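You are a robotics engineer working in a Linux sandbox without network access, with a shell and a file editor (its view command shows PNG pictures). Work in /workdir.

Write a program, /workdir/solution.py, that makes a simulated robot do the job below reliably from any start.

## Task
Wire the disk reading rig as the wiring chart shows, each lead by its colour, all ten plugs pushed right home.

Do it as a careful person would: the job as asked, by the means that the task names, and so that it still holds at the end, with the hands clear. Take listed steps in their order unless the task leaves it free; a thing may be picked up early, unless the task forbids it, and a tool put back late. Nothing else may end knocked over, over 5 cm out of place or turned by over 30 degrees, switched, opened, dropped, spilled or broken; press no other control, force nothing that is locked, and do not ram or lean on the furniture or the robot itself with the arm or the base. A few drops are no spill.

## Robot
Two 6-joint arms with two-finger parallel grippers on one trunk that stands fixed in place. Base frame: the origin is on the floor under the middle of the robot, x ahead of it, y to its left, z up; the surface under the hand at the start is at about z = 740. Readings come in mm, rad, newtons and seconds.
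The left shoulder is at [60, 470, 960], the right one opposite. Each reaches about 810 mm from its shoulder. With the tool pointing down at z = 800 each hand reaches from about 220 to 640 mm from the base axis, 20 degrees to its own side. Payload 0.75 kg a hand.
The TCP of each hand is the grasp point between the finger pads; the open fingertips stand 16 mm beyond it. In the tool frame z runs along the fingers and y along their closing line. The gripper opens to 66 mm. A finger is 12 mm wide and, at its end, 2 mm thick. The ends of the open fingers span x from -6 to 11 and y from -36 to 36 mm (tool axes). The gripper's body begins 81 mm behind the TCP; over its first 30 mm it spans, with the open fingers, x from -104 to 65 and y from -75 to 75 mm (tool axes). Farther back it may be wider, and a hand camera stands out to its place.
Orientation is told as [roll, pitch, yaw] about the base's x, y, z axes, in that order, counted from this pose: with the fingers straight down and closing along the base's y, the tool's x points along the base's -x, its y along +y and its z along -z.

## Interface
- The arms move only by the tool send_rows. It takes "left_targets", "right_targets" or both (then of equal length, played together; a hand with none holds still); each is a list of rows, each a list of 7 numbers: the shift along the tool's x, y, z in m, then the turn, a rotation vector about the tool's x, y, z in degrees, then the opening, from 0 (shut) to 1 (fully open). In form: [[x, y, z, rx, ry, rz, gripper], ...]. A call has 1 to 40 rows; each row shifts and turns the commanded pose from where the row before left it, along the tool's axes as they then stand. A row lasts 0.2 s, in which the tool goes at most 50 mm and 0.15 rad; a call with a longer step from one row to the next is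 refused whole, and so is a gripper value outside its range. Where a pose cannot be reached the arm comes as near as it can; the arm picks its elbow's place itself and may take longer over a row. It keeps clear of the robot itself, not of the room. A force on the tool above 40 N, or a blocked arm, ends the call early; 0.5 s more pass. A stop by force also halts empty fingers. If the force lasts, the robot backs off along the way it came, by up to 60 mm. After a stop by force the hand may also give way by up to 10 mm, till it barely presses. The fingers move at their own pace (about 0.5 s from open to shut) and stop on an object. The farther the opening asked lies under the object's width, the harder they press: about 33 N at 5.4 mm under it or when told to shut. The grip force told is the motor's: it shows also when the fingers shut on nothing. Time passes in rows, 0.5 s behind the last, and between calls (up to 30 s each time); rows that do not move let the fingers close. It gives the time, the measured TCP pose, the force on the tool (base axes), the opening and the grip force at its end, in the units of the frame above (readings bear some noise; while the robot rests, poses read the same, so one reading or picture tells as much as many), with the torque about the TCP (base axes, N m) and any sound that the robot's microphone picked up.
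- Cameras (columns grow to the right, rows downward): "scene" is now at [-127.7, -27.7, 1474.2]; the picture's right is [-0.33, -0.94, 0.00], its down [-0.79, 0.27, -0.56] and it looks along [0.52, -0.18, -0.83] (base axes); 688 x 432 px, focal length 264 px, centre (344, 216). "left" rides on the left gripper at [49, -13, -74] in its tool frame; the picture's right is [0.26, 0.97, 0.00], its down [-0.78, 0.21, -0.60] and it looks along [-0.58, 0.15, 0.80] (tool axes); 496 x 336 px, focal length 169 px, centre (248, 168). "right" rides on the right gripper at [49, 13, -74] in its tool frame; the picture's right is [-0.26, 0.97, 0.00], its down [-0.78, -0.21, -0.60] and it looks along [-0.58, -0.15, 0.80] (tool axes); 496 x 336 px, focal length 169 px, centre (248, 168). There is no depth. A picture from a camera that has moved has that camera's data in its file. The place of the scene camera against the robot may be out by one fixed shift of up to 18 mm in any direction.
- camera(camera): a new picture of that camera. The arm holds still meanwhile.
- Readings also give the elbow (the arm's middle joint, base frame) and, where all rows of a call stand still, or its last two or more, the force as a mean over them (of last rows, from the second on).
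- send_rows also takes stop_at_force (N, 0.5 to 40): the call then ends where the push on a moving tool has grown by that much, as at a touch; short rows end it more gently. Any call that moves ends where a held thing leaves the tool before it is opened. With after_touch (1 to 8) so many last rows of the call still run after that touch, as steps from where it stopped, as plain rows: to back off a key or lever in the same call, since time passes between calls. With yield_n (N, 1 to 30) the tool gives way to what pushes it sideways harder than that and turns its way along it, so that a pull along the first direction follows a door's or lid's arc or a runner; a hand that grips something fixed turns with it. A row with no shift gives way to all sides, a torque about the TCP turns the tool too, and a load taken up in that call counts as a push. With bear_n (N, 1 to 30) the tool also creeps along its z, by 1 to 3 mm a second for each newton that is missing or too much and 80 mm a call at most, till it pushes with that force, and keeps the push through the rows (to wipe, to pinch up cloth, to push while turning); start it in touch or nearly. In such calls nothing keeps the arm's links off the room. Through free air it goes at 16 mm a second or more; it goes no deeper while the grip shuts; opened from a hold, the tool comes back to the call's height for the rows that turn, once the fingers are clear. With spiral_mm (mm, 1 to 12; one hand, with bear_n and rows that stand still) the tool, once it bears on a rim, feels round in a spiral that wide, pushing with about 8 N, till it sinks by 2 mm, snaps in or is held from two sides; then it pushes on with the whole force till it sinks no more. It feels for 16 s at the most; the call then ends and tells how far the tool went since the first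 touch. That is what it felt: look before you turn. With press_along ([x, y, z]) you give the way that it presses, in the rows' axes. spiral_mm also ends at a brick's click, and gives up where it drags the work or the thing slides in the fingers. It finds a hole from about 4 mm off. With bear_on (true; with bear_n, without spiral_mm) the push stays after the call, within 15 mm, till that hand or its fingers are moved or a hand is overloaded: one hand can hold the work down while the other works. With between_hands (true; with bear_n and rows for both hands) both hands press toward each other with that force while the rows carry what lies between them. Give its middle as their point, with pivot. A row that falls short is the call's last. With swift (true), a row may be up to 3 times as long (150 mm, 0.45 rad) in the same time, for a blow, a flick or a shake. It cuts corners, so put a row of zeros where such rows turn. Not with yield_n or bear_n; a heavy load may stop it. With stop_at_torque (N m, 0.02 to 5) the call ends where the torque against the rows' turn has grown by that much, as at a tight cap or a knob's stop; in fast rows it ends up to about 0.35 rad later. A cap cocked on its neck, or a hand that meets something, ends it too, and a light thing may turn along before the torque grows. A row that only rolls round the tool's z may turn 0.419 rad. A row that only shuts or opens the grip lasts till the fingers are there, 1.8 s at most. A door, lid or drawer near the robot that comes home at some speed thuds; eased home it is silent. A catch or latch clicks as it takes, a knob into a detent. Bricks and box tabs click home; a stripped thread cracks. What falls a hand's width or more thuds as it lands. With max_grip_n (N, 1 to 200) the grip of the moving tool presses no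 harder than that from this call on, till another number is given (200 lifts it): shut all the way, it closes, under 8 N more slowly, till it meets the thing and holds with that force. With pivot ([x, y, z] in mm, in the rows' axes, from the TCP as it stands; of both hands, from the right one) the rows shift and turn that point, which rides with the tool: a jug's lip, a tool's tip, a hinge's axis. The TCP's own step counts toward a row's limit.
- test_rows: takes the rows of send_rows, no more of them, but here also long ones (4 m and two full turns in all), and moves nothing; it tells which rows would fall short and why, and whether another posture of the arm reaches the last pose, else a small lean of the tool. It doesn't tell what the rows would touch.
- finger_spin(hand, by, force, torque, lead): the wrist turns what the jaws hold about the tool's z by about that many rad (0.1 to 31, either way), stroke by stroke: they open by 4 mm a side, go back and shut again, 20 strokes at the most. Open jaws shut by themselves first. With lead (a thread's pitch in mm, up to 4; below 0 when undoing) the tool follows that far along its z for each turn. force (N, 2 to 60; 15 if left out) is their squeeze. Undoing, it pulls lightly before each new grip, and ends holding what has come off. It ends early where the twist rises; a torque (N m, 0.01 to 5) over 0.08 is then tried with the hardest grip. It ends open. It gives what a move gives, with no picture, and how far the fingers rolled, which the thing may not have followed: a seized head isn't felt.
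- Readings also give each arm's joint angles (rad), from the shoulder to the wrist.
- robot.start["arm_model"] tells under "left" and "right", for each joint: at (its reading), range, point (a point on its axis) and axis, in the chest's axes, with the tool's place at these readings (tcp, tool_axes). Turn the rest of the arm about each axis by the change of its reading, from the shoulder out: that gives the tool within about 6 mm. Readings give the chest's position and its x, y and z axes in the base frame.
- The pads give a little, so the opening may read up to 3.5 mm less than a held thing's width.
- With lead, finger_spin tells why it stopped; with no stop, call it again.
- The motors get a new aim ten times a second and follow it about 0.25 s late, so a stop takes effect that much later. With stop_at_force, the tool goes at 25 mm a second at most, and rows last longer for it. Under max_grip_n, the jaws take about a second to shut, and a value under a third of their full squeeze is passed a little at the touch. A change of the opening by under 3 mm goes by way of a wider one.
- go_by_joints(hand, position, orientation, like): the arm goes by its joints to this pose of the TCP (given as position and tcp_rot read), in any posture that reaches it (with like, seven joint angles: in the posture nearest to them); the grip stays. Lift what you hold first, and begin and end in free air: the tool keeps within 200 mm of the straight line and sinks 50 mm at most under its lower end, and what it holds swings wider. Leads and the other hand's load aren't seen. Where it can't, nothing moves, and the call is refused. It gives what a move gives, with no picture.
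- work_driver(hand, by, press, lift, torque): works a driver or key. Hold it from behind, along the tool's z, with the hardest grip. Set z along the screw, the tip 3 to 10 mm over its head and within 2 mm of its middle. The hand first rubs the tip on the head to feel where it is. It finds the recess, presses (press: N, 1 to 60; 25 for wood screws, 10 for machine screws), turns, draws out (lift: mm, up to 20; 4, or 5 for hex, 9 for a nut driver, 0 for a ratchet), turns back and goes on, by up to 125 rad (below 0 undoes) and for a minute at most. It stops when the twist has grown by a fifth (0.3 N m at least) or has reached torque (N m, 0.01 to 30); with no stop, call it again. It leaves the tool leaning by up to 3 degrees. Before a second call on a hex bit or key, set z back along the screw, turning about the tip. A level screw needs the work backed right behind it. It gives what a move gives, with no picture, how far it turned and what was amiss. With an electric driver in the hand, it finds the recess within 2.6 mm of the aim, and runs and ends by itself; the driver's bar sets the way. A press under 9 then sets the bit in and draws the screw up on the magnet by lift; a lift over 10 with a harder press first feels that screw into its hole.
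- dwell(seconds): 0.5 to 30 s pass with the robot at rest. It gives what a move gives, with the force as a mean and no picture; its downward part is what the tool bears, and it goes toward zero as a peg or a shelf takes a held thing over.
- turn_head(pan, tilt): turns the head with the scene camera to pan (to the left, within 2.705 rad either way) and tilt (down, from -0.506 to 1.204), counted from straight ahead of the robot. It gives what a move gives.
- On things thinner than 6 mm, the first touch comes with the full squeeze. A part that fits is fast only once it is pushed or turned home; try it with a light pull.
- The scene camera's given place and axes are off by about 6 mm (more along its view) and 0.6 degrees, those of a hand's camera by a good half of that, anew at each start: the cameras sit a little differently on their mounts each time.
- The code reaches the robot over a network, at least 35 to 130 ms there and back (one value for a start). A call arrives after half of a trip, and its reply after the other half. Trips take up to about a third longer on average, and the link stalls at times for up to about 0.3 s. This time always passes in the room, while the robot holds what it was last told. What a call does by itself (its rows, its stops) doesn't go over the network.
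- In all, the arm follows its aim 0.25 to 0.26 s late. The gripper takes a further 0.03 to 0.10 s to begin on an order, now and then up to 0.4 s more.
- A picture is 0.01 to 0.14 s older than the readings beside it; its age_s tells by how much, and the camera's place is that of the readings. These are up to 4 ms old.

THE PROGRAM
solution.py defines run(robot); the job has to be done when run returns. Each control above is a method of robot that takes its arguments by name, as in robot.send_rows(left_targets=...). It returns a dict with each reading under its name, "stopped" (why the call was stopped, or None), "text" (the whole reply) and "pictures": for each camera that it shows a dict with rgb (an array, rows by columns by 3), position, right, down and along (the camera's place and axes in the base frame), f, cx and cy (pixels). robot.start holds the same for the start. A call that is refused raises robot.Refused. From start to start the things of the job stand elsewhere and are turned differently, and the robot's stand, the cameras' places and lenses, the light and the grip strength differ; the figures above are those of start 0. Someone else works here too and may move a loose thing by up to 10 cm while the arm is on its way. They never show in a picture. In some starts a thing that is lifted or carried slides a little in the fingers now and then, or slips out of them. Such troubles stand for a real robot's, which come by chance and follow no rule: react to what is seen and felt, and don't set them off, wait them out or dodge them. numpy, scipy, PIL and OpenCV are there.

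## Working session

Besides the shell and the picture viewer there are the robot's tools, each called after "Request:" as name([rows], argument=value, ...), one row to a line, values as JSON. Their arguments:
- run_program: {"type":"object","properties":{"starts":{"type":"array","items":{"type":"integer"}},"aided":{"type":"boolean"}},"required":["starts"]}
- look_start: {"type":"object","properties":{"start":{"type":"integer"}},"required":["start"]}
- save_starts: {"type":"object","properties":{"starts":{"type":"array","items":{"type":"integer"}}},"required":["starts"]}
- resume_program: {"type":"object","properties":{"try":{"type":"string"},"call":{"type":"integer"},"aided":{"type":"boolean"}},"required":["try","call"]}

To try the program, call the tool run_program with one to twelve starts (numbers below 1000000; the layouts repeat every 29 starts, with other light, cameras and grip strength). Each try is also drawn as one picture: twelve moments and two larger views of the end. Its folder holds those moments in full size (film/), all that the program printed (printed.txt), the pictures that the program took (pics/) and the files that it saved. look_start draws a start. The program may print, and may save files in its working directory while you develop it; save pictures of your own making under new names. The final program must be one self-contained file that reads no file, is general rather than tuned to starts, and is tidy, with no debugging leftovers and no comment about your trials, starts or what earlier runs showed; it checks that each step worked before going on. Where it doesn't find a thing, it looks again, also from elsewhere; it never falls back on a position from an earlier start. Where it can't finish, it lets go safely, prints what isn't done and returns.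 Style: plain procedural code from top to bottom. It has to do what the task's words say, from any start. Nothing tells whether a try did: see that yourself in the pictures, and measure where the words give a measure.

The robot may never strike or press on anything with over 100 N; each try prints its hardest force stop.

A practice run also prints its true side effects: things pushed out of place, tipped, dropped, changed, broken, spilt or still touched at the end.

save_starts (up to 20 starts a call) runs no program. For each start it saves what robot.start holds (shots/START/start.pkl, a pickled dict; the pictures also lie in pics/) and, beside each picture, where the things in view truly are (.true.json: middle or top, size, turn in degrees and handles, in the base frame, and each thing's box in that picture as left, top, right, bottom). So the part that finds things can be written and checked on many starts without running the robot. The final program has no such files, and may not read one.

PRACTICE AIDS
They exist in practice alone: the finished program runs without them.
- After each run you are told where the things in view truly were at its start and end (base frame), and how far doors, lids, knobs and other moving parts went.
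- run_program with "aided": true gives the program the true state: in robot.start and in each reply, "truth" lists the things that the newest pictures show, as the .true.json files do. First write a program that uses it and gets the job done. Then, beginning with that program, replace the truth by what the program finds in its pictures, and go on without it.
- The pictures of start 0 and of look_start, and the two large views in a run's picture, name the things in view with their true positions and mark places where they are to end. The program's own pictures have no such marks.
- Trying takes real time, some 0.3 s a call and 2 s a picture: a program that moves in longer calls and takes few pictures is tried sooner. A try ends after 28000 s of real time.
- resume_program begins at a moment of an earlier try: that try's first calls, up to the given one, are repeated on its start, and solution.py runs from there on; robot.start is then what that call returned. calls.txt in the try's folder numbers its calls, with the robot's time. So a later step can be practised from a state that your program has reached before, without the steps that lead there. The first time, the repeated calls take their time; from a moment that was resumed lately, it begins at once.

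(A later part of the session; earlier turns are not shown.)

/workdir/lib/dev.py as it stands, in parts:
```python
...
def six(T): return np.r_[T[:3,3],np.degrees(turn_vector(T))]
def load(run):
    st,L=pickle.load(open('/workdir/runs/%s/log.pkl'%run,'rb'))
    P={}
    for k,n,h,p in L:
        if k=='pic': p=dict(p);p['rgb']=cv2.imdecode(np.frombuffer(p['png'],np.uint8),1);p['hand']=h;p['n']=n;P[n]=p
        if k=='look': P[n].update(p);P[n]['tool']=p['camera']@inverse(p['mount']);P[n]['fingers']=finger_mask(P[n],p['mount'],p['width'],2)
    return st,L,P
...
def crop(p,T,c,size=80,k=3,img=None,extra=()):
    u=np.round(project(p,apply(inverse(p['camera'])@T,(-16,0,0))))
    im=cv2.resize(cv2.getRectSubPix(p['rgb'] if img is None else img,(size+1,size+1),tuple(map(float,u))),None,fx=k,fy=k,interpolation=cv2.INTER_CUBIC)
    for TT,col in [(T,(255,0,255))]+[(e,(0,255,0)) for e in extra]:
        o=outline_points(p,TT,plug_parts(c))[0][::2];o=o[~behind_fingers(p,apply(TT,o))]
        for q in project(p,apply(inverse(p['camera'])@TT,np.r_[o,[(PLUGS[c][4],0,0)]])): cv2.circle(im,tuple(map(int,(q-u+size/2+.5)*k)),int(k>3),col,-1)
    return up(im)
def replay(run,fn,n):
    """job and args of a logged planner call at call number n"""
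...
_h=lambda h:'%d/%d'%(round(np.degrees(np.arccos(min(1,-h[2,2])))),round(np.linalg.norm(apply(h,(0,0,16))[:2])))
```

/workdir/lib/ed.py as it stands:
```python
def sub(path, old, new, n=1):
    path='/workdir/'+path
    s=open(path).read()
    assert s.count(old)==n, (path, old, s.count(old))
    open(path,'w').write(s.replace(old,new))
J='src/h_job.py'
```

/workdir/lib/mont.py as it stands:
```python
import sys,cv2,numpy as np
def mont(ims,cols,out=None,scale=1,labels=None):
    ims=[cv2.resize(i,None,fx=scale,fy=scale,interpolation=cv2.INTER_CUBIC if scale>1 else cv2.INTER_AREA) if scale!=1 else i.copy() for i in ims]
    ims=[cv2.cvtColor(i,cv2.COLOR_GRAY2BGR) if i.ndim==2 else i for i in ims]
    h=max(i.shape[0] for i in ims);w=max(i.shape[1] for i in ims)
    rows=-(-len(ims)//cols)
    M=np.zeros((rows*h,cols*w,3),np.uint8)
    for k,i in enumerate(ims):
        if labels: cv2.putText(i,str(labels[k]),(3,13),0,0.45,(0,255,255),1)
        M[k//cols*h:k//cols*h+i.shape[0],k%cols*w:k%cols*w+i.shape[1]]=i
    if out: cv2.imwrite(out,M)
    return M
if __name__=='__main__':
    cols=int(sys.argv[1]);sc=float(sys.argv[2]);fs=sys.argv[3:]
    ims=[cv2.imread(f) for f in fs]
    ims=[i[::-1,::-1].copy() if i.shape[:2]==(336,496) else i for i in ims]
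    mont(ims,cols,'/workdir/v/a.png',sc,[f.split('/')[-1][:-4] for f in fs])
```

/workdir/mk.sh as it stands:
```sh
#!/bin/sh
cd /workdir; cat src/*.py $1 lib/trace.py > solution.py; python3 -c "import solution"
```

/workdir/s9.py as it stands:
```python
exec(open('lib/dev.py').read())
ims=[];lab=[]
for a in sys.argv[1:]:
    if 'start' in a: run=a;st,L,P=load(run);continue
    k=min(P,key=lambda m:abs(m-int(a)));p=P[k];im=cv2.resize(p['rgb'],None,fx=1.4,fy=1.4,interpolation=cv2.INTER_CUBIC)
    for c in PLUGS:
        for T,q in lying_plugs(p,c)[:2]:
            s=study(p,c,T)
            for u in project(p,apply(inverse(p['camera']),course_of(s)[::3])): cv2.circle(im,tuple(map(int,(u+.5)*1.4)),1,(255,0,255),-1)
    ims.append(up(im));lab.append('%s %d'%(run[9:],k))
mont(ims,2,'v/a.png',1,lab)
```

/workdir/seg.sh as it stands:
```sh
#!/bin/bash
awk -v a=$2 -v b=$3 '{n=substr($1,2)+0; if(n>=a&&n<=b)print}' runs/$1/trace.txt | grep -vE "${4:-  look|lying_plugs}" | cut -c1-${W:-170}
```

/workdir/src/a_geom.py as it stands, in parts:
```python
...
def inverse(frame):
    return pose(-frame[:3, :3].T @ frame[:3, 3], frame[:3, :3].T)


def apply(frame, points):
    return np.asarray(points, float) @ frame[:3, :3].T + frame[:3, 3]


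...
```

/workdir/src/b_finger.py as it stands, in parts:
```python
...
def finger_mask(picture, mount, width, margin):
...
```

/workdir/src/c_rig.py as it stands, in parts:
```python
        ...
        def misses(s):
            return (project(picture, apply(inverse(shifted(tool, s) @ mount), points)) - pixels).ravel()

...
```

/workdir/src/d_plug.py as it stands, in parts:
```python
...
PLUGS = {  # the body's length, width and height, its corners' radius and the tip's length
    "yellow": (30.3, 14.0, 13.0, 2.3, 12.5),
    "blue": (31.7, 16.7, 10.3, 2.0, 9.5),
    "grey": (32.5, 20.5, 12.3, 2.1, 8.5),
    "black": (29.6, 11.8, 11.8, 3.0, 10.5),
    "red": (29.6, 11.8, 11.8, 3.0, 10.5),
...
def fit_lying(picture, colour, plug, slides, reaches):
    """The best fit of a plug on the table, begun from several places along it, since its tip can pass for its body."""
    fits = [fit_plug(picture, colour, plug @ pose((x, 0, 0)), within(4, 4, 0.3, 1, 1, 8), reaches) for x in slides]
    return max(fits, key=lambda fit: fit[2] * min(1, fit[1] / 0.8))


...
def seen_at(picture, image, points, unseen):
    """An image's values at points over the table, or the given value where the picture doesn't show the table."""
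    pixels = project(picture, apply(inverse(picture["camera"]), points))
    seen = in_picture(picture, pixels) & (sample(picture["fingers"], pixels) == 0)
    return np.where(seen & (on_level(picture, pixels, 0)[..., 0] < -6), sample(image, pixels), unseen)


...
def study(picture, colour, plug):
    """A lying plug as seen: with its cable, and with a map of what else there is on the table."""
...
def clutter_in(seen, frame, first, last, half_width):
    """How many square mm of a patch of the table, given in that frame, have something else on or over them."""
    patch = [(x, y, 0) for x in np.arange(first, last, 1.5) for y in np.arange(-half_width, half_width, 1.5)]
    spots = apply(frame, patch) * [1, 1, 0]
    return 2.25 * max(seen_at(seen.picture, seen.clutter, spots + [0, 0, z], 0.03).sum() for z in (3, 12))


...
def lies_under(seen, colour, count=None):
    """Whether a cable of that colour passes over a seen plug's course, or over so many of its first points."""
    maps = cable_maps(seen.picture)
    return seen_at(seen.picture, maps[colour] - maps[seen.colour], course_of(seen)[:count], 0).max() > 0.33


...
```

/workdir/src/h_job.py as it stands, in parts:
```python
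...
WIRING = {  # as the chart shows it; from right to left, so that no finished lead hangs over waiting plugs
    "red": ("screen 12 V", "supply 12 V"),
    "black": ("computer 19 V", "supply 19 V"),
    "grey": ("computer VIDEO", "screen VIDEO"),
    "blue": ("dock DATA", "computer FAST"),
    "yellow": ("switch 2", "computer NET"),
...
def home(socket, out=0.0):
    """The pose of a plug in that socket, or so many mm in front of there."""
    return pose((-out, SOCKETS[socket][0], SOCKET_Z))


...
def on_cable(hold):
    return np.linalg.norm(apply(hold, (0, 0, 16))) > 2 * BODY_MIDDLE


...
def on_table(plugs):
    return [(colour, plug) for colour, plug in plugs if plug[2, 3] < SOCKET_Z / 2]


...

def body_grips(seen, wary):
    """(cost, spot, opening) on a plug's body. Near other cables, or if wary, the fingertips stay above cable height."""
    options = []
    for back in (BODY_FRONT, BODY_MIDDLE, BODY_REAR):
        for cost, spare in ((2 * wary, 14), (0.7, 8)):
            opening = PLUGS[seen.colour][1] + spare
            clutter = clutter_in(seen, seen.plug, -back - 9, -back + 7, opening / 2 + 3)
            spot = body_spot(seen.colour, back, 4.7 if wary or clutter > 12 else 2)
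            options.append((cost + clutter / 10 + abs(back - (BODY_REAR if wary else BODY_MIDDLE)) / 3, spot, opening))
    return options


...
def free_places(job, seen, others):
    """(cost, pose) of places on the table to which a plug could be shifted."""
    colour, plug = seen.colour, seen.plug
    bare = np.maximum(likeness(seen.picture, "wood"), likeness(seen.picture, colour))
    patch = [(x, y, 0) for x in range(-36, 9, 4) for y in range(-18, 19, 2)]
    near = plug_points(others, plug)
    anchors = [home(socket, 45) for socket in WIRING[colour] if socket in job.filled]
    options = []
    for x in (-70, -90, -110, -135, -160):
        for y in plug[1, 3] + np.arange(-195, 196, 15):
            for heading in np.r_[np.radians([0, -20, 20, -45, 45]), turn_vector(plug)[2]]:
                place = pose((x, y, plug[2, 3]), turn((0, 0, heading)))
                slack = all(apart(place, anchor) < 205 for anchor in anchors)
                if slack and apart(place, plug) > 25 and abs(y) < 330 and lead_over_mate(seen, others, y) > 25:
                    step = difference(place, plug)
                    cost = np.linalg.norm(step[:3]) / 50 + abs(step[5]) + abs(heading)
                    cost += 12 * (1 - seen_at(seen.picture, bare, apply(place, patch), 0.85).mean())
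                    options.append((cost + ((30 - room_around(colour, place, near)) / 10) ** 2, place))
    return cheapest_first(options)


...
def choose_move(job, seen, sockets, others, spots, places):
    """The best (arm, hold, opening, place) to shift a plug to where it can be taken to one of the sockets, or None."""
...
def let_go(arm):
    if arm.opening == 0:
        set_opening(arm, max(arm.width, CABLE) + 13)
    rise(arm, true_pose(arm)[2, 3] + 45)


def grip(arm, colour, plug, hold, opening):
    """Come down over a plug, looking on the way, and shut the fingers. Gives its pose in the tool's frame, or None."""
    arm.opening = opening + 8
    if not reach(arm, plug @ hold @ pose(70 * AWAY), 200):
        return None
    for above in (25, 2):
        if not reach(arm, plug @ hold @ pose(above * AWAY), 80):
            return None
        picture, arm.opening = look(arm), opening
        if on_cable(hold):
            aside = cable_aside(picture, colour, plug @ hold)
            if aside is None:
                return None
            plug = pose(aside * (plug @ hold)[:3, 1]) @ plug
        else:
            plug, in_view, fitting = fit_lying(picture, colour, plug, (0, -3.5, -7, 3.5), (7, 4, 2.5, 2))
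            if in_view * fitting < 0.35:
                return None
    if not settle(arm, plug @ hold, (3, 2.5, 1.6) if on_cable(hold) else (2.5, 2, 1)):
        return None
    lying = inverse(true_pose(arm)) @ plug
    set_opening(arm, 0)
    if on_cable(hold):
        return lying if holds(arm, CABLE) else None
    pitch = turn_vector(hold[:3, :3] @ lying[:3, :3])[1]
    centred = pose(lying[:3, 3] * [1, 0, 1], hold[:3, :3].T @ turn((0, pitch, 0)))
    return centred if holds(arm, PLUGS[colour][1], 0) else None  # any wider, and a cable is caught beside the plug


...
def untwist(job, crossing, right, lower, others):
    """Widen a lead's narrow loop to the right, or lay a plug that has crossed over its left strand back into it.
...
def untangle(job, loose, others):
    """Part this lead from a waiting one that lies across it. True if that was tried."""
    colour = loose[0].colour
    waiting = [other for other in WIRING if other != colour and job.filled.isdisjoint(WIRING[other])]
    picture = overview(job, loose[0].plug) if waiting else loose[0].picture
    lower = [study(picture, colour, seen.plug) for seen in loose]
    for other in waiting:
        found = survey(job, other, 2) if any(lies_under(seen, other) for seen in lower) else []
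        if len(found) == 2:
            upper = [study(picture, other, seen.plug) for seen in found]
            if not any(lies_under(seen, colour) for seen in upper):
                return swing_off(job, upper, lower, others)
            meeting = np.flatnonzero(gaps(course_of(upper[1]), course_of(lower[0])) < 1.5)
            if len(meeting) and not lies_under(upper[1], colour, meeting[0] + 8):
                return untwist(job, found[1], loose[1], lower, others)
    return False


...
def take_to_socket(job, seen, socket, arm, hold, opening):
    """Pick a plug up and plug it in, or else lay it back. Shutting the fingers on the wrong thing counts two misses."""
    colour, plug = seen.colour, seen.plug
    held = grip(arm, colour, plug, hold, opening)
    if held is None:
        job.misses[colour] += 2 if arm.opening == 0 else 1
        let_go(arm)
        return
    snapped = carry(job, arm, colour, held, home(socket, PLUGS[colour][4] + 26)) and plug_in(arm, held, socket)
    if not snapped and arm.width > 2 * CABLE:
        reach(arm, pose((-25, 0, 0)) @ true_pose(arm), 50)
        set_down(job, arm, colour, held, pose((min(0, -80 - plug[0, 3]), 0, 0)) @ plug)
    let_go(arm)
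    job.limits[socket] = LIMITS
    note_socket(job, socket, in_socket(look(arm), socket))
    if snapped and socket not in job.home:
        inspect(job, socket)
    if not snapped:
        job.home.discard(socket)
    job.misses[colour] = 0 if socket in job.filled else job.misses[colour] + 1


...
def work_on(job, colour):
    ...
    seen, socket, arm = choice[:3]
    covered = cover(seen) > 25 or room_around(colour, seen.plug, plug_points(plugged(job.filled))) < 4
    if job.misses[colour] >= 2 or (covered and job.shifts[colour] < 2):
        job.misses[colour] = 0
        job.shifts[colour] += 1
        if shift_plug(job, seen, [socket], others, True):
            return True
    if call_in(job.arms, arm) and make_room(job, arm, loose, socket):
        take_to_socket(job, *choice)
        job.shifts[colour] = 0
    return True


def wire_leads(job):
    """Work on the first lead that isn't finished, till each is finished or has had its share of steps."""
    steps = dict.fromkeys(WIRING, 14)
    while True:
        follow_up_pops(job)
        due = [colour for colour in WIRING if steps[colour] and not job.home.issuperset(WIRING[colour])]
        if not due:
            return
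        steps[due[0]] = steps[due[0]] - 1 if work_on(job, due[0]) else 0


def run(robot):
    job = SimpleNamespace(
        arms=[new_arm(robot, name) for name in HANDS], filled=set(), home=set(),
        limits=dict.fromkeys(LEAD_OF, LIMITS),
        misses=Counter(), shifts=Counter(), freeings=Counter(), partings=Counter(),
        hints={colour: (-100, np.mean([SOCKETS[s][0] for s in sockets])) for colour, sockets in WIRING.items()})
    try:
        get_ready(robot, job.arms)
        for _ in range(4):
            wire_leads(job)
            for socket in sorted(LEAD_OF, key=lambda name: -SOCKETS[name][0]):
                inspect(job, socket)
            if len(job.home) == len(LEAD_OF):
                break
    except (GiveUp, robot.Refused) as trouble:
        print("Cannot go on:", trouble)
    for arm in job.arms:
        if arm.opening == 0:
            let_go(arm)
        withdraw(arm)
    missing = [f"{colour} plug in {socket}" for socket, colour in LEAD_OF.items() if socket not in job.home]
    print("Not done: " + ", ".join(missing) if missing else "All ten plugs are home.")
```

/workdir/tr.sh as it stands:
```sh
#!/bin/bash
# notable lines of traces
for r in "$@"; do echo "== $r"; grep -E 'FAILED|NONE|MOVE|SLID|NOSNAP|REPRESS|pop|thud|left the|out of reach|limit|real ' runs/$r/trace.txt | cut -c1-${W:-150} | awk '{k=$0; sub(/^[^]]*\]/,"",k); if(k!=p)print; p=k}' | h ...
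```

View /workdir/v/a.png

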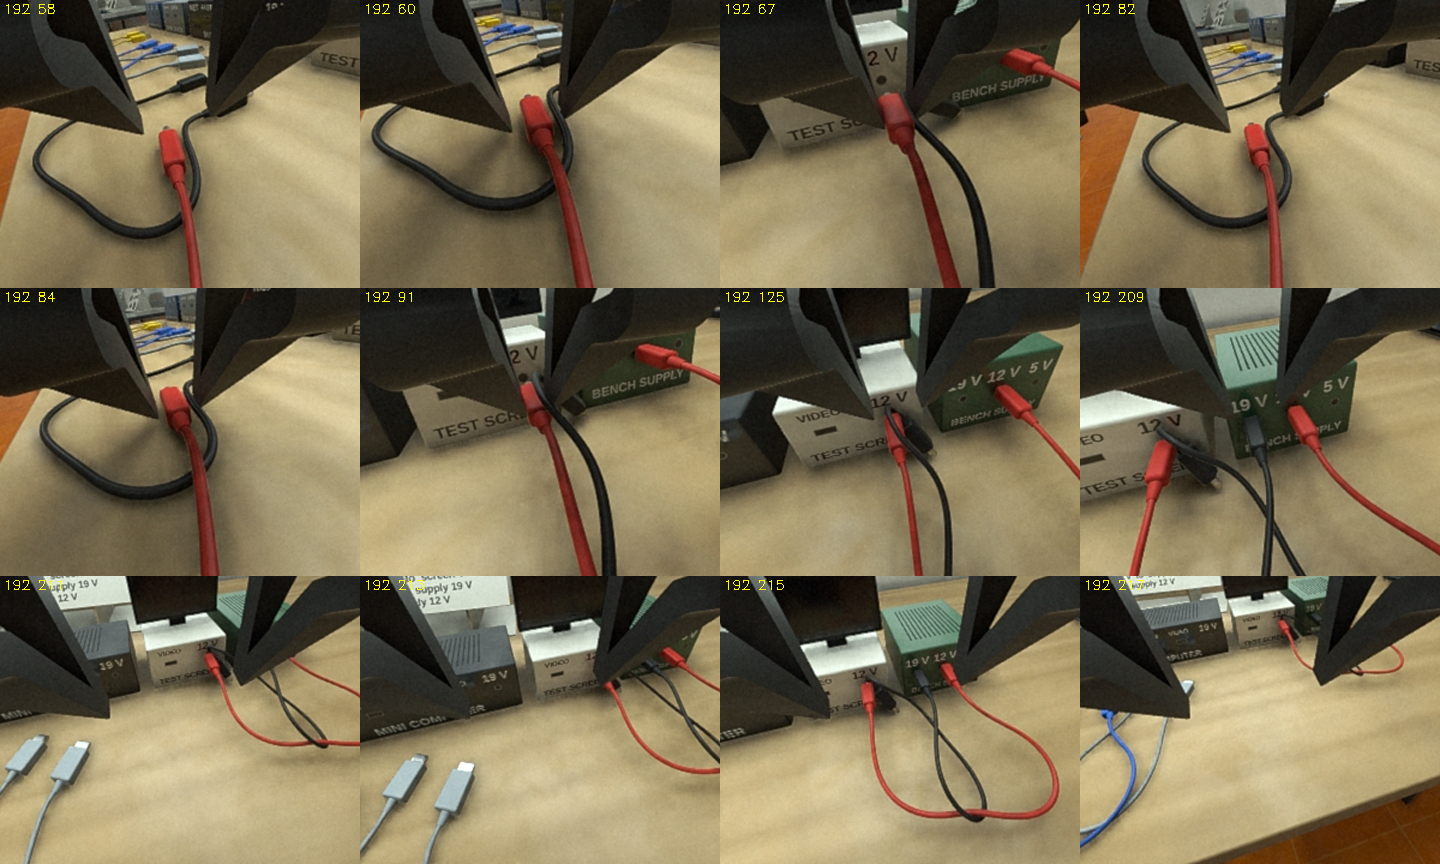

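```bash
cd /workdir && cat > t2.py <<'E'
exec(open('lib/dev.py').read())
out=[]
for r in sorted(glob.glob('runs/019_*')+glob.glob('runs/02[023]_*')):
    run=r[5:]
    st,L=pickle.load(open(r+'/log.pkl','rb'))
    pics={n:p for k,n,h,p in L if k=='pic'};looks={n:p for k,n,h,p in L if k=='look'}
    def pic(n):
        p=dict(pics[n]);p['rgb']=cv2.imdecode(np.frombuffer(p['png'],np.uint8),1);q=looks[n];p.update(q);p['tool']=q['camera']@inverse(q['mount']);p['fingers']=finger_mask(p,q['mount'],q['width'],2);return p
    for i,e in enumerate(L):
        if e[0]!='f:grip':continue
        (arm,c,plug,hold,op),res=e[3]
        if on_cable(hold) or plug[2,3]>20:continue
        ns=[n for n in pics if e[2]<n<=e[1]]
        if len(ns)<2:continue
        p=pic(ns[0]);T,iv,ft=fit_lying(p,c,plug,(0,-3.5),(7,4,2.5,2))
        s=study(p,c,T);back=-apply(hold,(0,0,16))[0];lift=apply(plug@hold,(5.2,0,16))[2]
        cl=clutter_in(s,T,-back-9,-back+7,op/2+3)
        whole=clutter_in(s,T,-PLUGS[c][0],0,PLUGS[c][1]/2+7)
        nxt=[x for x in L[i+1:] if x[0] in('f:plug_in','f:set_down','f:grip')][:1]
        o='nogrip' if res is None else ('ok' if nxt[0][3][1] else 'PLUGFAIL') if nxt and nxt[0][0]=='f:plug_in' else 'moved'
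        w=[x[3]['width'] for x in L[:i] if x[0]=='send'][-1]
        out.append((run,ns[0],c,round(back),round(lift,1),round(float(cl)),round(float(whole)),o,w,crop(p,T,c,90,2) if cl>8 or o in('nogrip','PLUGFAIL') else None))
    del L,pics
pickle.dump(out,open('grips.pkl','wb'))
E
timeout 570 python3 t2.py; python3 -c "
import pickle;o=pickle.load(open('/workdir/grips.pkl','rb'));print(len(o))
for x in sorted(o,key=lambda x:-x[5]):
    if x[5]>14 or x[7] in('nogrip','PLUGFAIL'):print(*x[:9])"
```

```text
606
023_start101 220 black 15 2.0 145 166 nogrip 26.0
023_start101 235 black 21 4.7 96 162 nogrip 20.0
023_start101 306 black 11 4.7 81 142 ok 10.9
020_start39 96 black 15 2.0 73 122 ok 10.8
020_start76 58 red 15 4.7 67 117 nogrip 12.5
023_start101 346 grey 21 2.1 64 101 ok 20.3
023_start192 82 red 21 4.7 58 96 ok 10.8
019_start76 58 red 15 4.7 57 94 nogrip 12.5
022_start134 58 red 15 2.0 55 99 nogrip 12.4
023_start192 58 red 15 2.0 55 96 PLUGFAIL 11.2
020_start105 58 red 15 2.0 53 97 nogrip 12.8
022_start163 58 red 15 4.7 52 94 nogrip 12.9
020_start105 78 red 15 4.7 51 95 PLUGFAIL 11.6
022_start134 94 red 15 2.0 50 86 nogrip 12.4
019_start76 78 red 15 4.7 49 90 ok 10.8
020_start45 377 grey 15 4.7 48 74 PLUGFAIL 19.8
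020_start105 330 grey 15 4.7 46 47 ok 20.0
020_start45 405 grey 15 4.7 46 71 PLUGFAIL 19.8
020_start58 220 blue 21 1.9 46 93 ok 15.9
020_start76 78 red 15 4.7 44 91 ok 11.0
020_start45 657 grey 15 4.7 37 51 PLUGFAIL 19.8
020_start45 454 grey 15 2.0 36 54 PLUGFAIL 19.8
023_start68 97 black 21 2.0 35 120 ok 11.0
020_start45 719 grey 15 4.7 34 53 PLUGFAIL 19.8
020_start45 869 grey 15 4.7 31 56 PLUGFAIL 19.8
020_start45 913 grey 15 4.7 28 50 PLUGFAIL 19.8
020_start45 841 grey 15 4.7 27 51 PLUGFAIL 19.8
022_start163 95 red 15 4.7 22 36 PLUGFAIL 10.9
022_start87 216 blue 21 1.9 22 65 ok 15.8
020_start45 941 grey 15 4.7 21 35 PLUGFAIL 19.8
020_start45 1018 grey 15 2.0 20 33 ok 19.8
020_start45 766 grey 15 4.7 19 28 PLUGFAIL 19.8
020_start45 298 grey 15 4.7 15 29 PLUGFAIL 19.8
020_start48 112 black 15 2.0 15 32 ok 10.8
020_start73 211 grey 15 2.0 15 23 ok 20.1
023_start77 152 black 21 4.7 15 13 ok 11.0
020_start45 326 grey 15 4.7 12 18 PLUGFAIL 19.8
020_start45 792 grey 15 4.7 8 15 PLUGFAIL 19.8
019_start15 189 grey 15 1.9 2 2 PLUGFAIL 19.9
019_start15 111 black 15 2.0 0 0 PLUGFAIL 10.7
019_start43 130 black 15 2.0 0 0 nogrip 25.9
019_start65 150 black 15 2.0 0 0 nogrip 15.6
019_start65 163 black 15 4.7 0 0 nogrip 15.6
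019_start65 196 black 15 2.0 0 0 nogrip 15.2
019_start65 210 black 15 4.7 0 0 nogrip 15.2
020_start41 23 red 15 2.0 0 0 PLUGFAIL 10.8
020_start41 72 red 15 2.0 0 0 PLUGFAIL 10.9
020_start41 169 grey 15 2.0 0 0 PLUGFAIL 19.9
020_start45 154 grey 15 2.0 0 0 PLUGFAIL 19.8
020_start45 180 grey 15 4.7 0 0 PLUGFAIL 19.8
020_start45 225 grey 15 2.0 0 0 PLUGFAIL 19.8
020_start45 251 grey 15 4.7 0 0 PLUGFAIL 19.8
020_start46 166 grey 15 1.9 0 0 PLUGFAIL 20.0
022_start72 199 black 15 2.0 0 0 PLUGFAIL 10.8
022_start87 271 yellow 11 2.0 0 0 PLUGFAIL 13.0
023_start123 207 grey 15 1.9 0 0 PLUGFAIL 20.0
023_start77 127 black 11 2.0 0 17 PLUGFAIL 11.0
023_start89 188 grey 15 1.9 0 0 PLUGFAIL 20.0
```

```bash
cd /workdir && N=22 W=150 ./tr.sh 023_start101 023_start123 023_start89 023_start77 023_start131| cut -c1-150; python3 -c "
exec(open('lib/dev.py').read())
o=pickle.load(open('/workdir/grips.pkl','rb'))
o=[x for x in sorted(o,key=lambda x:-x[5]) if x[5]>14 and 'start45' not in x[0]]
mont([x[9] for x in o],8,'v/a.png',1,['%s %d %d'%(x[0][9:],x[1],x[5]) for x in o])"
```

```text
== 023_start101
[75 114s] choose_move black MOVE [ -78.5 -132.5 -37.2] R tilt 10 back 15 [-160. -192.5 0. ]
[91 143s] untwist MOVE True
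[107 168s] choose_swing grey MOVE swing ([-85.5 44.9 24.1], [-61.6 -2.8 31. ]) L ([-222.6 -58.9 107.2], [-237.8 45.4 67.2])
[137 217s] choose_move black MOVE [-200.5 -116.8 -63.7] NONE
[137 217s] choose_move grey MOVE [-84.3 -9. -5.4] NONE
[137 217s] untwist MOVE False
[170 271s] choose_grip NONE
[172 275s] choose_move black MOVE [-68.8 -38. 39.9] R tilt 20 back 84 [-70. -83. 39.9]
[196 312s] choose_grip NONE
[198 316s] choose_move grey MOVE [-75.8 -73.9 43.4] R tilt 20 back 75 [-135. -43.9 43.4]
[226 370s] settle FAILED [ 0.2 2.2 10. ] -> [1.5 4.1 9.7]
[226 370s] grip black FAILED width 26.00 (1.00, 0.72) q [ 1.5 -0.1 0.2]
[241 392s] settle FAILED [-0.8 0.2 7.7] -> [2.1 2.7 7.3]
[241 392s] grip black FAILED width 20.00 (1.00, 0.80) q [ 1.5 -0. 0.3]
[247 403s] choose_move black MOVE [-121.1 -52.3 52.8] R tilt 20 back 84 [-110. -82.3 45. ]
[264 446s] choose_grip NONE
[264 446s] choose_rake black MOVE rake [-105.9 -84.5 40.5] NONE
[266 451s] choose_move black MOVE [-105.9 -84.5 40.5] R tilt 20 back 90 [ -90. -129.5 20. ]
[287 496s] choose_move grey MOVE [-105. -100.6 40.1] R tilt 20 back 69 [-135. -70.6 40.1]
[337 575s] choose_swing blue MOVE swing ([-50.2 161.6 5.7], [-43.8 109.2 4.9]) NONE
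[360 627s] push screen VIDEO from [-1.5 -0. 0.7] to [-8.1 2.7 -2.2] [-11.6 -0.1 -0.4] 20.00 R NOSNAP
[406 694s] choose_swing yellow MOVE swing ([-144.6 241.5 23.5], [-122.5 191. 18.4]) L ([-237.2 216.6 0.6], [-229.8 266.9 -19.4])
== 023_start123
[20 35s] choose_swing black MOVE swing ([ -82.1 -140.6 6.5], [ -79.1 -192.9 4.2]) R ([-213. -134.8 6.5], [-180.6 -80.5 -23.5])
[28 44s] grip black FAILED width 0.00 (1.00, 1.00) q [ 1.8 -0. 0.8]
[37 59s] choose_swing black MOVE swing ([ -81.8 -140.6 11.7], [ -79.1 -192.8 4. ]) R ([-200.7 -143.5 -2.7], [-173.9 -94.2 -32.7])
[57 91s] choose_move black MOVE [ -78.5 -193.2 -15.8] R tilt 20 back 15 [-110. -178.2 -15.8]
[216 314s] check_hold [ -0.4 -0.1 3.1 0. -14.6 -0.4] SLID [5.5 8. 5.8 8.1 5.8 7.7]
[216 314s] plug_in computer VIDEO FAILED
[266 387s] choose_move blue MOVE [-69.6 75.8 -7.8] L tilt 30 back 15 [-70. 15.8 0. ]
[277 406s] untwist MOVE True
[286 418s] choose_move blue MOVE [-72.8 12.7 -20.8] NONE
[286 418s] choose_move yellow MOVE [-90.4 166.6 9.3] L tilt 20 back 15 [-90. 76.6 0. ]
[298 440s] untwist MOVE True
[332 487s] choose_move yellow MOVE [-88.9 73.1 -10.1] L tilt 20 back 15 [-90. 103.1 -10.1]
[408 594s] push computer NET from [12.9 -1.3 3. ] to [ 0.8 -1.7 1.3] [-21.2 17. 6.4] 13.00 L NOSNAP
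[412 599s] press_home REPRESS computer NET True
[461 662s] real 1063 cpu 140
== 023_start89
[75 115s] choose_move black MOVE [ -79. -156.4 3.9] R tilt 20 back 15 [ -70. -246.4 0. ]
[88 138s] untwist MOVE True
[95 147s] choose_move black MOVE [ -74.2 -253.5 -20. ] NONE
[95 147s] choose_move grey MOVE [-81.7 -60.5 20.2] R tilt 10 back 15 [ -70. -135.5 20.2]
[107 170s] untwist MOVE True
[197 299s] plug_in computer VIDEO FAILED
[352 529s] real 832 cpu 101
== 023_start77
[22 38s] choose_swing black MOVE swing ([-119.2 -70. 8.9], [-110.9 -120.6 8.8]) R ([-197.2 -75.5 -8.3], [-185.6 -13.8 -28.3])
[137 213s] plug_in computer 19 V FAILED
[177 284s] choose_swing blue MOVE swing ([-50.3 177.2 21.8], [-31. 129.1 22. ]) NONE
[357 543s] real 831 cpu 92
== 023_start131
[68 106s] choose_move black MOVE [ -46.2 -110.2 -8. ] R tilt 20 back 15 [ -70. -170.2 -8. ]
[80 126s] untwist MOVE True
[87 136s] choose_move black MOVE [ -76.5 -179.9 -32.4] NONE
[87 136s] choose_move grey MOVE [-81.8 -12.9 18.1] R tilt 20 back 15 [ -70. -117.9 18.1]
[99 160s] untwist MOVE True
[108 173s] choose_move grey MOVE [ -56.1 -123.1 -5.3] R tilt 20 back 15 [-90. -18.1 -5.3]
[126 203s] choose_move black MOVE [ -85.5 -175.9 -26.7] NONE
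[126 203s] choose_move grey MOVE [-79.8 -7.3 31.8] R tilt 20 back 15 [ -70. -127.3 0. ]
[138 226s] untwist MOVE True
[147 239s] choose_move grey MOVE [ -65.7 -131.1 -10.9] R tilt 20 back 15 [-90. -26.1 -10.9]
[168 273s] choose_move black MOVE [ -92. -173.7 -27.8] NONE
[168 273s] choose_move grey MOVE [-75.8 -17.2 22.1] R tilt 20 back 15 [ -70. -122.2 20. ]
[180 295s] untwist MOVE True
[295 456s] choose_move blue MOVE [-58.5 119.2 -4.1] L tilt 20 back 15 [-70. 59.2 0. ]
[307 477s] untwist MOVE True
[314 486s] choose_move blue MOVE [-71. 54.2 -22.2] NONE
[314 486s] choose_move yellow MOVE [-86.3 210.8 10.1] L tilt 20 back 15 [-70. 120.8 10.1]
[326 509s] untwist MOVE True
[456 677s] real 1053 cpu 149
```

View /workdir/v/a.png

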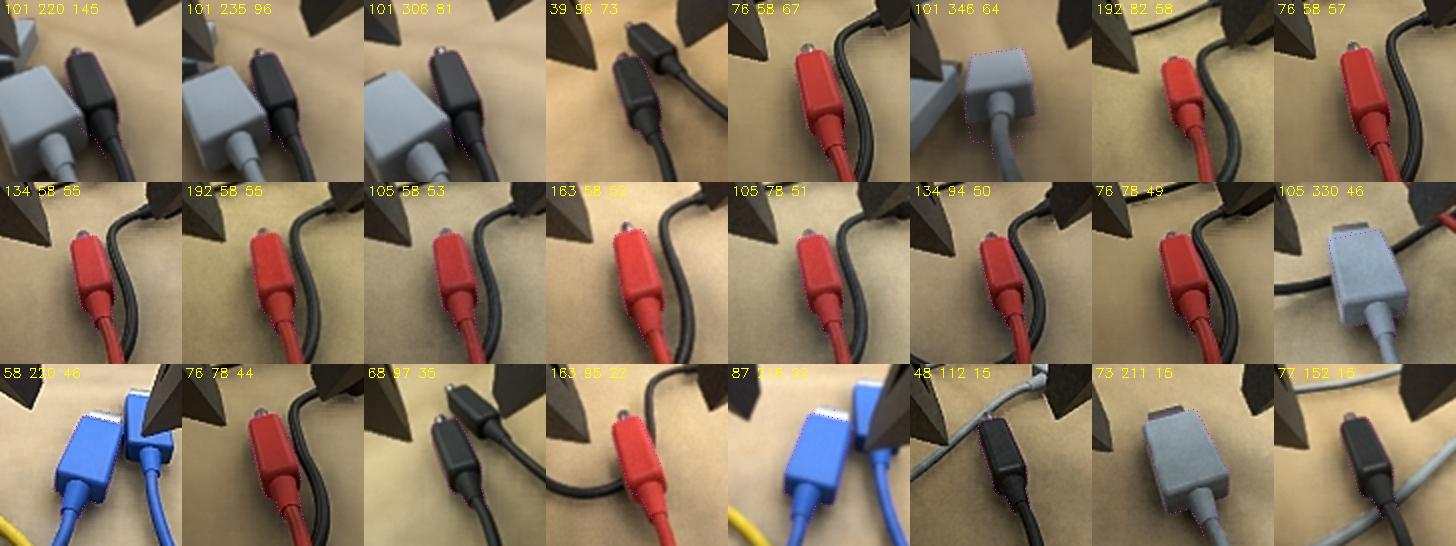

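```bash
cd /workdir && W=150 ./seg.sh 023_start101 91 170 '  look|lying_plugs|UNLOC|settle  |cable_aside|set_down|check_hold|REPLY the|push|empty|links_to' | head -20;  timeout 300 python3 s9.py 023_start101 70 102 132 022_start72 102
```

```text
[91 143s] untwist MOVE True
[100 153s] survey black 2 (([-45.9 -74. -5.6], pic100, cover 0, 4), ([-164.5 -210.9 -41.5], pic94, cover 0, 7)) 
[102 158s] lies_under black grey () pic102
[107 168s] survey grey 2 (([-85.5 44.9 24.1], pic107, cover 0, 4), ([-61.6 -2.8 31. ], pic107, cover 0, 7)) 
[107 168s] choose_swing grey MOVE swing ([-85.5 44.9 24.1], [-61.6 -2.8 31. ]) L ([-222.6 -58.9 107.2], [-237.8 45.4 67.2])
[114 179s]   FORCE L [-0.1 -4. 14.4]
[116 182s] grip grey [-0.5 -0.9 -3.3 -0.2 0.1 -0.3] width 2.30 (1.00, 0.26) q [ 1.3 -0. 1. ]
[129 204s] survey black 2 (([-101.3 -57.3 -39.9], pic127, cover 0, 12), ([-200.5 -116.8 -63.7], pic129, cover 0, 13)) 
[135 215s] lies_under black grey () pic135
[137 217s] survey grey 2 (([-51.9 47.4 -1.2], pic137, cover 0, 11), ([-84.3 -9. -5.4], pic137, cover 0, 2)) 
[137 217s] lies_under grey black () pic135
[137 217s] choose_move black MOVE [-200.5 -116.8 -63.7] NONE
[137 217s] choose_move grey MOVE [-84.3 -9. -5.4] NONE
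[137 217s] untwist MOVE False
[137 217s] choose_grip black R tilt 24 back 15 open 25 lift 2.0 [-200.5 -116.8 -63.7] supply 19 V
[150 243s] grip black [0.5 0. 0.3 0. 0.1 0. ] width 10.90 (1.00, 0.93) q [ 0.8 -0.3 1.5]
[159 259s] plug_in supply 19 V OK
[162 262s] in_socket supply 19 V [0.7 0.6 0. 0.2 0.1 0.5] (1.00, 0.86)
[170 271s] survey black 1 (([-68.8 -38. 39.9], pic170, cover 0, 28)) 
[170 271s] choose_grip NONE
```

View /workdir/v/a.png

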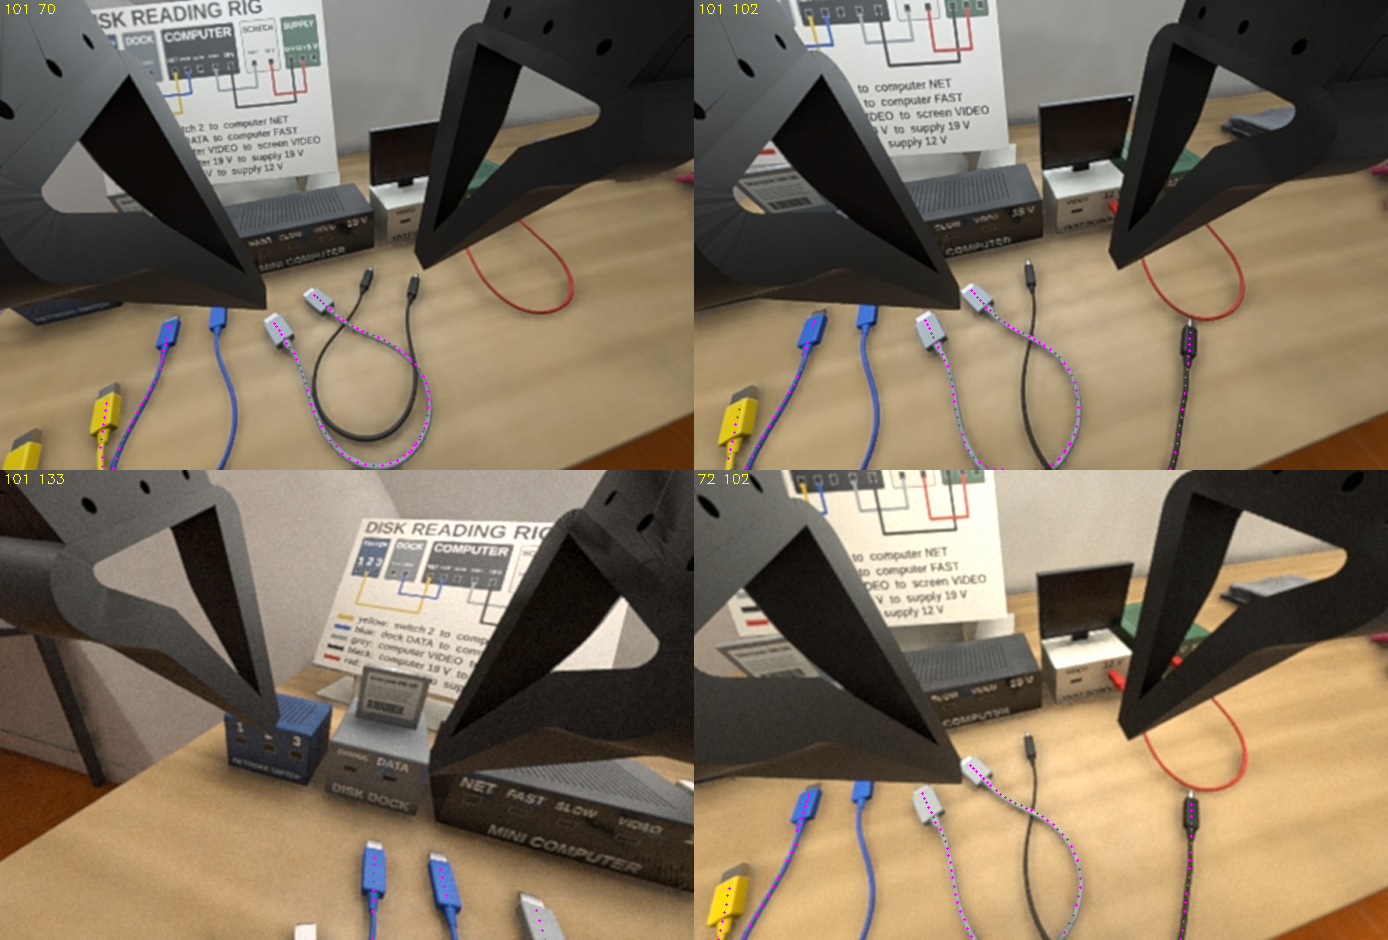

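```bash
cd /workdir && W=170 ./seg.sh 023_start89 180 225 '  look|lying_plugs|UNLOC|settle  ' | head; W=170 ./seg.sh 023_start77 120 165 '  look|lying_plugs|UNLOC|settle  ' | head -12;  W=170 ./seg.sh 022_start134 53 160 '  look|lying_plugs|UNLOC|settle  |empty|cable_as|set_down|links' | head -24; W=170 ./seg.sh 022_start163 53 160 '  look|lying_plugs|UNLOC|settle  |empty|cable_as|set_down|links' | head -20
```

```text
[181 277s] in_socket screen VIDEO [ 0.4 0.5 0. 0.7 -0.2 0.6] (1.00, 0.79)
[183 279s] survey grey 1 (([-71. -10.4 39.3], pic183, cover 0, 6)) 
[183 279s] choose_grip grey R tilt 24 back 15 open 34 lift 1.9 [-71. -10.4 39.3] computer VIDEO
[185 282s] in_socket computer VIDEO empty (1.00, 0.11)
[192 292s] grip grey [-1.4 0. 0.2 0. 0.2 0. ] width 20.00 (1.00, 0.86) q [ 1.3 -0.2 0.6]
[197 299s] check_hold [ -1.3 0.2 0.6 -0.7 -11.2 0.3]  [4.5 5.8 5.1 6. 5.3 7.9]
[197 299s] plug_in computer VIDEO FAILED
[201 308s] set_down
[204 311s] in_socket computer VIDEO empty (0.00, 0.00)
[207 315s] survey grey 1 (([-79.7 -8.6 45.8], pic207, cover 0, 28)) 
[122 188s] survey black 1 (([-125.9 -22.4 73. ], pic122, cover 0, 28)) 
[122 188s] choose_grip black R tilt 24 back 11 open 25 lift 2.0 [-125.9 -22.4 73. ] computer 19 V
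[124 192s] in_socket computer 19 V empty (1.00, 0.00)
[132 204s] grip black [ 0.1 0. -0.8 0. 0.5 0. ] width 11.00 (1.00, 0.68) q [1.7 0.4 0.4]
[137 213s] check_hold [ -1.8 -0.2 2. -0.5 -19.1 -0.2]  [5.4 7.5 5.4 8. 3.4 7.7]
[137 213s] plug_in computer 19 V FAILED
[141 224s] set_down
[144 228s] in_socket computer 19 V empty (1.00, 0.12)
[147 233s] survey black 1 (([-130.8 -25.1 77.9], pic147, cover 0, 28)) 
[147 233s] choose_grip black R tilt 30 back 21 open 19 lift 4.7 [-130.8 -25.1 77.9] computer 19 V
[149 237s] in_socket computer 19 V empty (1.00, 0.02)
[156 249s] grip black [ 0.9 0. 0.7 0. -0. 0. ] width 11.00 (1.00, 0.76) q [1.8 0.9 0.4]
[53 72s] survey red 1 (([-168.6 -139.7 73.8], pic53, cover 0, 28)) 
[53 72s] choose_grip red R tilt 27 back 15 open 25 lift 2.0 [-168.6 -139.7 73.8] screen 12 V
[62 88s] grip red FAILED width 12.40 (1.00, 0.91) q [1.8 0.5 0.3]
[73 101s] survey red 1 (([-168.8 -139. 75.6], pic73, cover 0, 28)) 
[73 101s] choose_grip red R tilt 27 back 21 open 19 lift 4.7 [-168.8 -139. 75.6] screen 12 V
[75 106s] choose_move red MOVE [-168.8 -139. 75.6] R tilt 10 back 72 [-135. -169. 75.6]
[81 119s]   FORCE R [-2.2 0.6 15.1]
[81 119s] grip red [-0.6 -0.1 -1.3 0.1 -0.1 -0.1] width 2.40 (1.00, 0.98) q [1.8 0. 0.6]
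[89 131s] survey red 1 (([-151.8 -166.1 89.3], pic89, cover 0, 28)) 
[89 131s] choose_grip red R tilt 27 back 15 open 25 lift 2.0 [-151.8 -166.1 89.3] screen 12 V
[98 147s] grip red FAILED width 12.40 (1.00, 0.94) q [1.7 0.7 0.5]
[103 156s] survey red 1 (([-152. -165.8 85.6], pic103, cover 0, 28)) 
[103 156s] choose_grip red R tilt 33 back 21 open 19 lift 4.7 [-152. -165.8 85.6] screen 12 V
[105 162s] choose_move red MOVE [-152. -165.8 85.6] R tilt 10 back 66 [-110. -195.8 85.6]
[112 175s] grip red [ 0.3 1. -1.5 0.2 0.1 0.1] width 1.90 (1.00, 0.95) q [1.8 0.1 0.6]
[120 187s] survey red 1 (([-116.1 -205.2 61.3], pic120, cover 0, 28)) 
[120 187s] choose_grip red R tilt 24 back 15 open 19 lift 4.7 [-116.1 -205.2 61.3] screen 12 V
[129 202s] grip red [-0.7 0. -0.4 0. -0.1 0. ] width 10.80 (1.00, 0.98) q [1.8 0.4 0.3]
[134 210s] check_hold [-1. -0.2 0.6 -0. 0. 0.7]  [9.1 9.2 9.2 9.1 9.2 9.2]
[138 217s]   REPLY the right tool went since the first touch: [5.6, 0.2, 0.2] | heard: snap | stopped in row 2 (right hand): sank
[138 217s] push screen 12 V from [-0.7 -0.3 0. ] to [ 1.1 -0.2 -0.1] [-2.7 -0.8 4.9] 10.80 R 
[138 217s] plug_in screen 12 V OK
[141 220s] in_socket screen 12 V [ 0.5 -0.1 0. -0.3 0.2 -0.7] (1.00, 0.92)
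[143 222s] survey black 2 (([-101.3 -79.6 37.5], pic143, cover 0, 7), ([ -66.6 -142.6 31.4], pic143, cover 0, 28)) 
[53 71s] survey red 1 (([-170.8 -139.1 74.7], pic53, cover 0, 28)) 
[53 71s] choose_grip red R tilt 24 back 15 open 25 lift 4.7 [-170.8 -139.1 74.7] screen 12 V
[62 86s] grip red FAILED width 12.90 (1.00, 0.92) q [1.7 0.4 0.4]
[73 99s] survey red 1 (([-174.9 -136.5 79.4], pic73, cover 0, 28)) 
[73 99s] choose_grip red R tilt 33 back 21 open 19 lift 4.7 [-174.9 -136.5 79.4] screen 12 V
[75 104s] choose_move red MOVE [-174.9 -136.5 79.4] R tilt 10 back 67 [-160. -181.5 79.4]
[82 119s] grip red [-0.1 0.2 -1.6 0.1 0.1 0. ] width 2.20 (1.00, 1.00) q [1.8 0.1 0.6]
[90 130s] survey red 1 (([-172.7 -179.9 91.1], pic90, cover 0, 28)) 
[90 130s] choose_grip red R tilt 27 back 15 open 25 lift 4.7 [-172.7 -179.9 91.1] screen 12 V
[99 145s] grip red [-0.6 0. -0.5 0. 0.1 0. ] width 10.90 (1.00, 0.66) q [1.8 0.8 0.5]
[104 155s] check_hold [-8.8 -0.5 6.6 0.2 -7.7 0.3] SLID [6.6 9.7 8.6 9.8 5.4 9.6]
[104 155s] plug_in screen 12 V FAILED
[114 175s] survey red 1 (([-169.4 -193.8 85.4], pic114, cover 0, 28)) 
[114 175s] choose_grip red R tilt 33 back 21 open 19 lift 4.7 [-169.4 -193.8 85.4] screen 12 V
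[123 190s] grip red [ 0.2 0. -0.5 0. -0.4 0. ] width 10.90 (1.00, 0.86) q [2. 1.2 0.4]
[128 199s] check_hold [-1.4 -0.5 1.8 0.2 -0.3 0.1]  [9. 9.6 9.4 9.5 9.1 9.4]
[132 207s]   REPLY the right tool went since the first touch: [5.4, 0.1, 0.1] | heard: snap | stopped in row 2 (right hand): sank
[132 207s] push screen 12 V from [-2.3 -0.5 -0.7] to [ 2.6 -0.5 -0.7] [-4.8 -2.1 4.1] 10.90 R 
[132 207s] plug_in screen 12 V OK
[135 210s] in_socket screen 12 V [ 0.7 -0.4 0. -0.2 0.2 -0.8] (1.00, 0.93)
```

```bash
cd /workdir && cat > e.py <<'E'
exec(open('lib/ed.py').read())
sub(J,'''def body_grips(seen, wary):
''','''def clutter_between_fingers(seen, back, opening):
    return clutter_in(seen, seen.plug, -back - 9, -back + 7, opening / 2 + 3)


def body_grips(seen, wary):
''')
sub(J,'''            clutter = clutter_in(seen, seen.plug, -back - 9, -back + 7, opening / 2 + 3)
''','''            clutter = clutter_between_fingers(seen, back, opening)
''')
sub(J,'''def grip(arm, colour, plug, hold, opening):
    """Come down over a plug, looking on the way, and shut the fingers. Gives its pose in the tool's frame, or None."""
''','''def grip(arm, colour, plug, hold, opening, only_if_clear=False):
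    """Come down over a plug, looking on the way, and shut the fingers. Gives its pose in the tool's frame, or None."""
''')
sub(J,'''            if in_view * fitting < 0.35:
                return None
''','''            if in_view * fitting < 0.35:
                return None
        if only_if_clear and above > 2:
            if clutter_between_fingers(study(picture, colour, plug), -apply(hold, (0, 0, 16))[0], opening) > 40:
                return None
''')
sub(J,'''    held = grip(arm, colour, plug, hold, opening)
    if held is None:
        job.misses[colour] += 2 if arm.opening == 0 else 1
        let_go(arm)
        return
''','''    held = grip(arm, colour, plug, hold, opening, only_if_clear=job.shifts[colour] < 3)
    if held is None:
        job.misses[colour] += 2 if arm.opening == 0 else 1
        let_go(arm)
        return
    job.shifts[colour] = 0
''')
sub(J,'''        take_to_socket(job, *choice)
        job.shifts[colour] = 0
''','''        take_to_socket(job, *choice)
''')
sub(J,"steps = dict.fromkeys(WIRING, 14)","steps = dict.fromkeys(WIRING, 18)")
sub(J,'''            if not any(lies_under(seen, colour) for seen in upper):
''','''            if other not in job.twisted and not any(lies_under(seen, colour) for seen in upper):
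''')
sub(J,'''                return untwist(job, found[1], loose[1], lower, others)
''','''                job.twisted.add(other)
                return untwist(job, found[1], loose[1], lower, others)
''')
sub(J,'''filled=set(), home=set(),
''','''filled=set(), home=set(), twisted=set(),
''')
sub(J,'''    anchors = [home(socket, 45) for socket in WIRING[colour] if socket in job.filled]
''','''    anchors = [home(socket, 45) for socket in WIRING[colour] if socket in job.filled]
    neighbours = np.array([other[1, 3] for lead, other in on_table(others) if lead != colour])
''')
sub(J,'''                    cost += 12 * (1 - seen_at(''','''                    cost += 3 * np.any((neighbours - y) * (neighbours - plug[1, 3]) < 0)
                    cost += 12 * (1 - seen_at(''')
E
python3 e.py; ./mk.sh; awk 'length>120{print FILENAME": "FNR}' src/*.py; cat > t.py <<'E'
exec(open('lib/dev.py').read())
np.set_printoptions(precision=0)
for run,n in (('023_start131',108),('023_start131',147),('023_start68',75),('023_start123',57),('023_start123',332),('023_start101',172),('023_start101',198),('022_start102',165)):
    job,(seen,socks,others,spots,places),P=replay(run,'choose_move',n)
    for pl in (places,free_places(job,seen,others)):
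        r=choose_move(job,seen,socks,others,spots,pl);print(run,n,seen.colour,six(seen.plug)[[0,1,5]],r and (r[0].name,_h(r[1]),six(r[3])[[0,1,5]]))
E
timeout 500 python3 t.py
```

```text
023_start131 108 grey [ -56. -123.   -5.] ('right', '20/15', array([-90., -18.,  -5.]))
023_start131 108 grey [ -56. -123.   -5.] ('right', '20/15', array([-135.,  -63.,    0.]))
023_start131 147 grey [ -66. -131.  -11.] ('right', '20/15', array([-90., -26., -11.]))
023_start131 147 grey [ -66. -131.  -11.] ('right', '20/15', array([-135.,  -71.,  -11.]))
023_start68 75 grey [-55. -61.  10.] ('right', '20/15', array([-110.,  -61.,    0.]))
023_start68 75 grey [-55. -61.  10.] ('right', '20/15', array([-110.,  -61.,    0.]))
023_start123 57 black [ -78. -193.  -16.] ('right', '20/15', array([-110., -178.,  -16.]))
023_start123 57 black [ -78. -193.  -16.] ('right', '20/15', array([-110., -178.,  -16.]))
023_start123 332 yellow [-89.  73. -10.] ('left', '20/15', array([-90., 103., -10.]))
023_start123 332 yellow [-89.  73. -10.] ('left', '20/15', array([-90., 103., -10.]))
023_start101 172 black [-69. -38.  40.] ('right', '20/84', array([-70., -98.,   0.]))
023_start101 172 black [-69. -38.  40.] ('right', '20/84', array([-70., -98.,   0.]))
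023_start101 198 grey [-76. -74.  43.] ('right', '20/75', array([-135.,  -44.,   43.]))
023_start101 198 grey [-76. -74.  43.] ('right', '20/75', array([-135.,  -44.,   43.]))
022_start102 165 grey [-76. -63.  33.] ('right', '10/63', array([-90., -33.,  33.]))
022_start102 165 grey [-76. -63.  33.] ('right', '10/63', array([ -70., -123.,   33.]))
```

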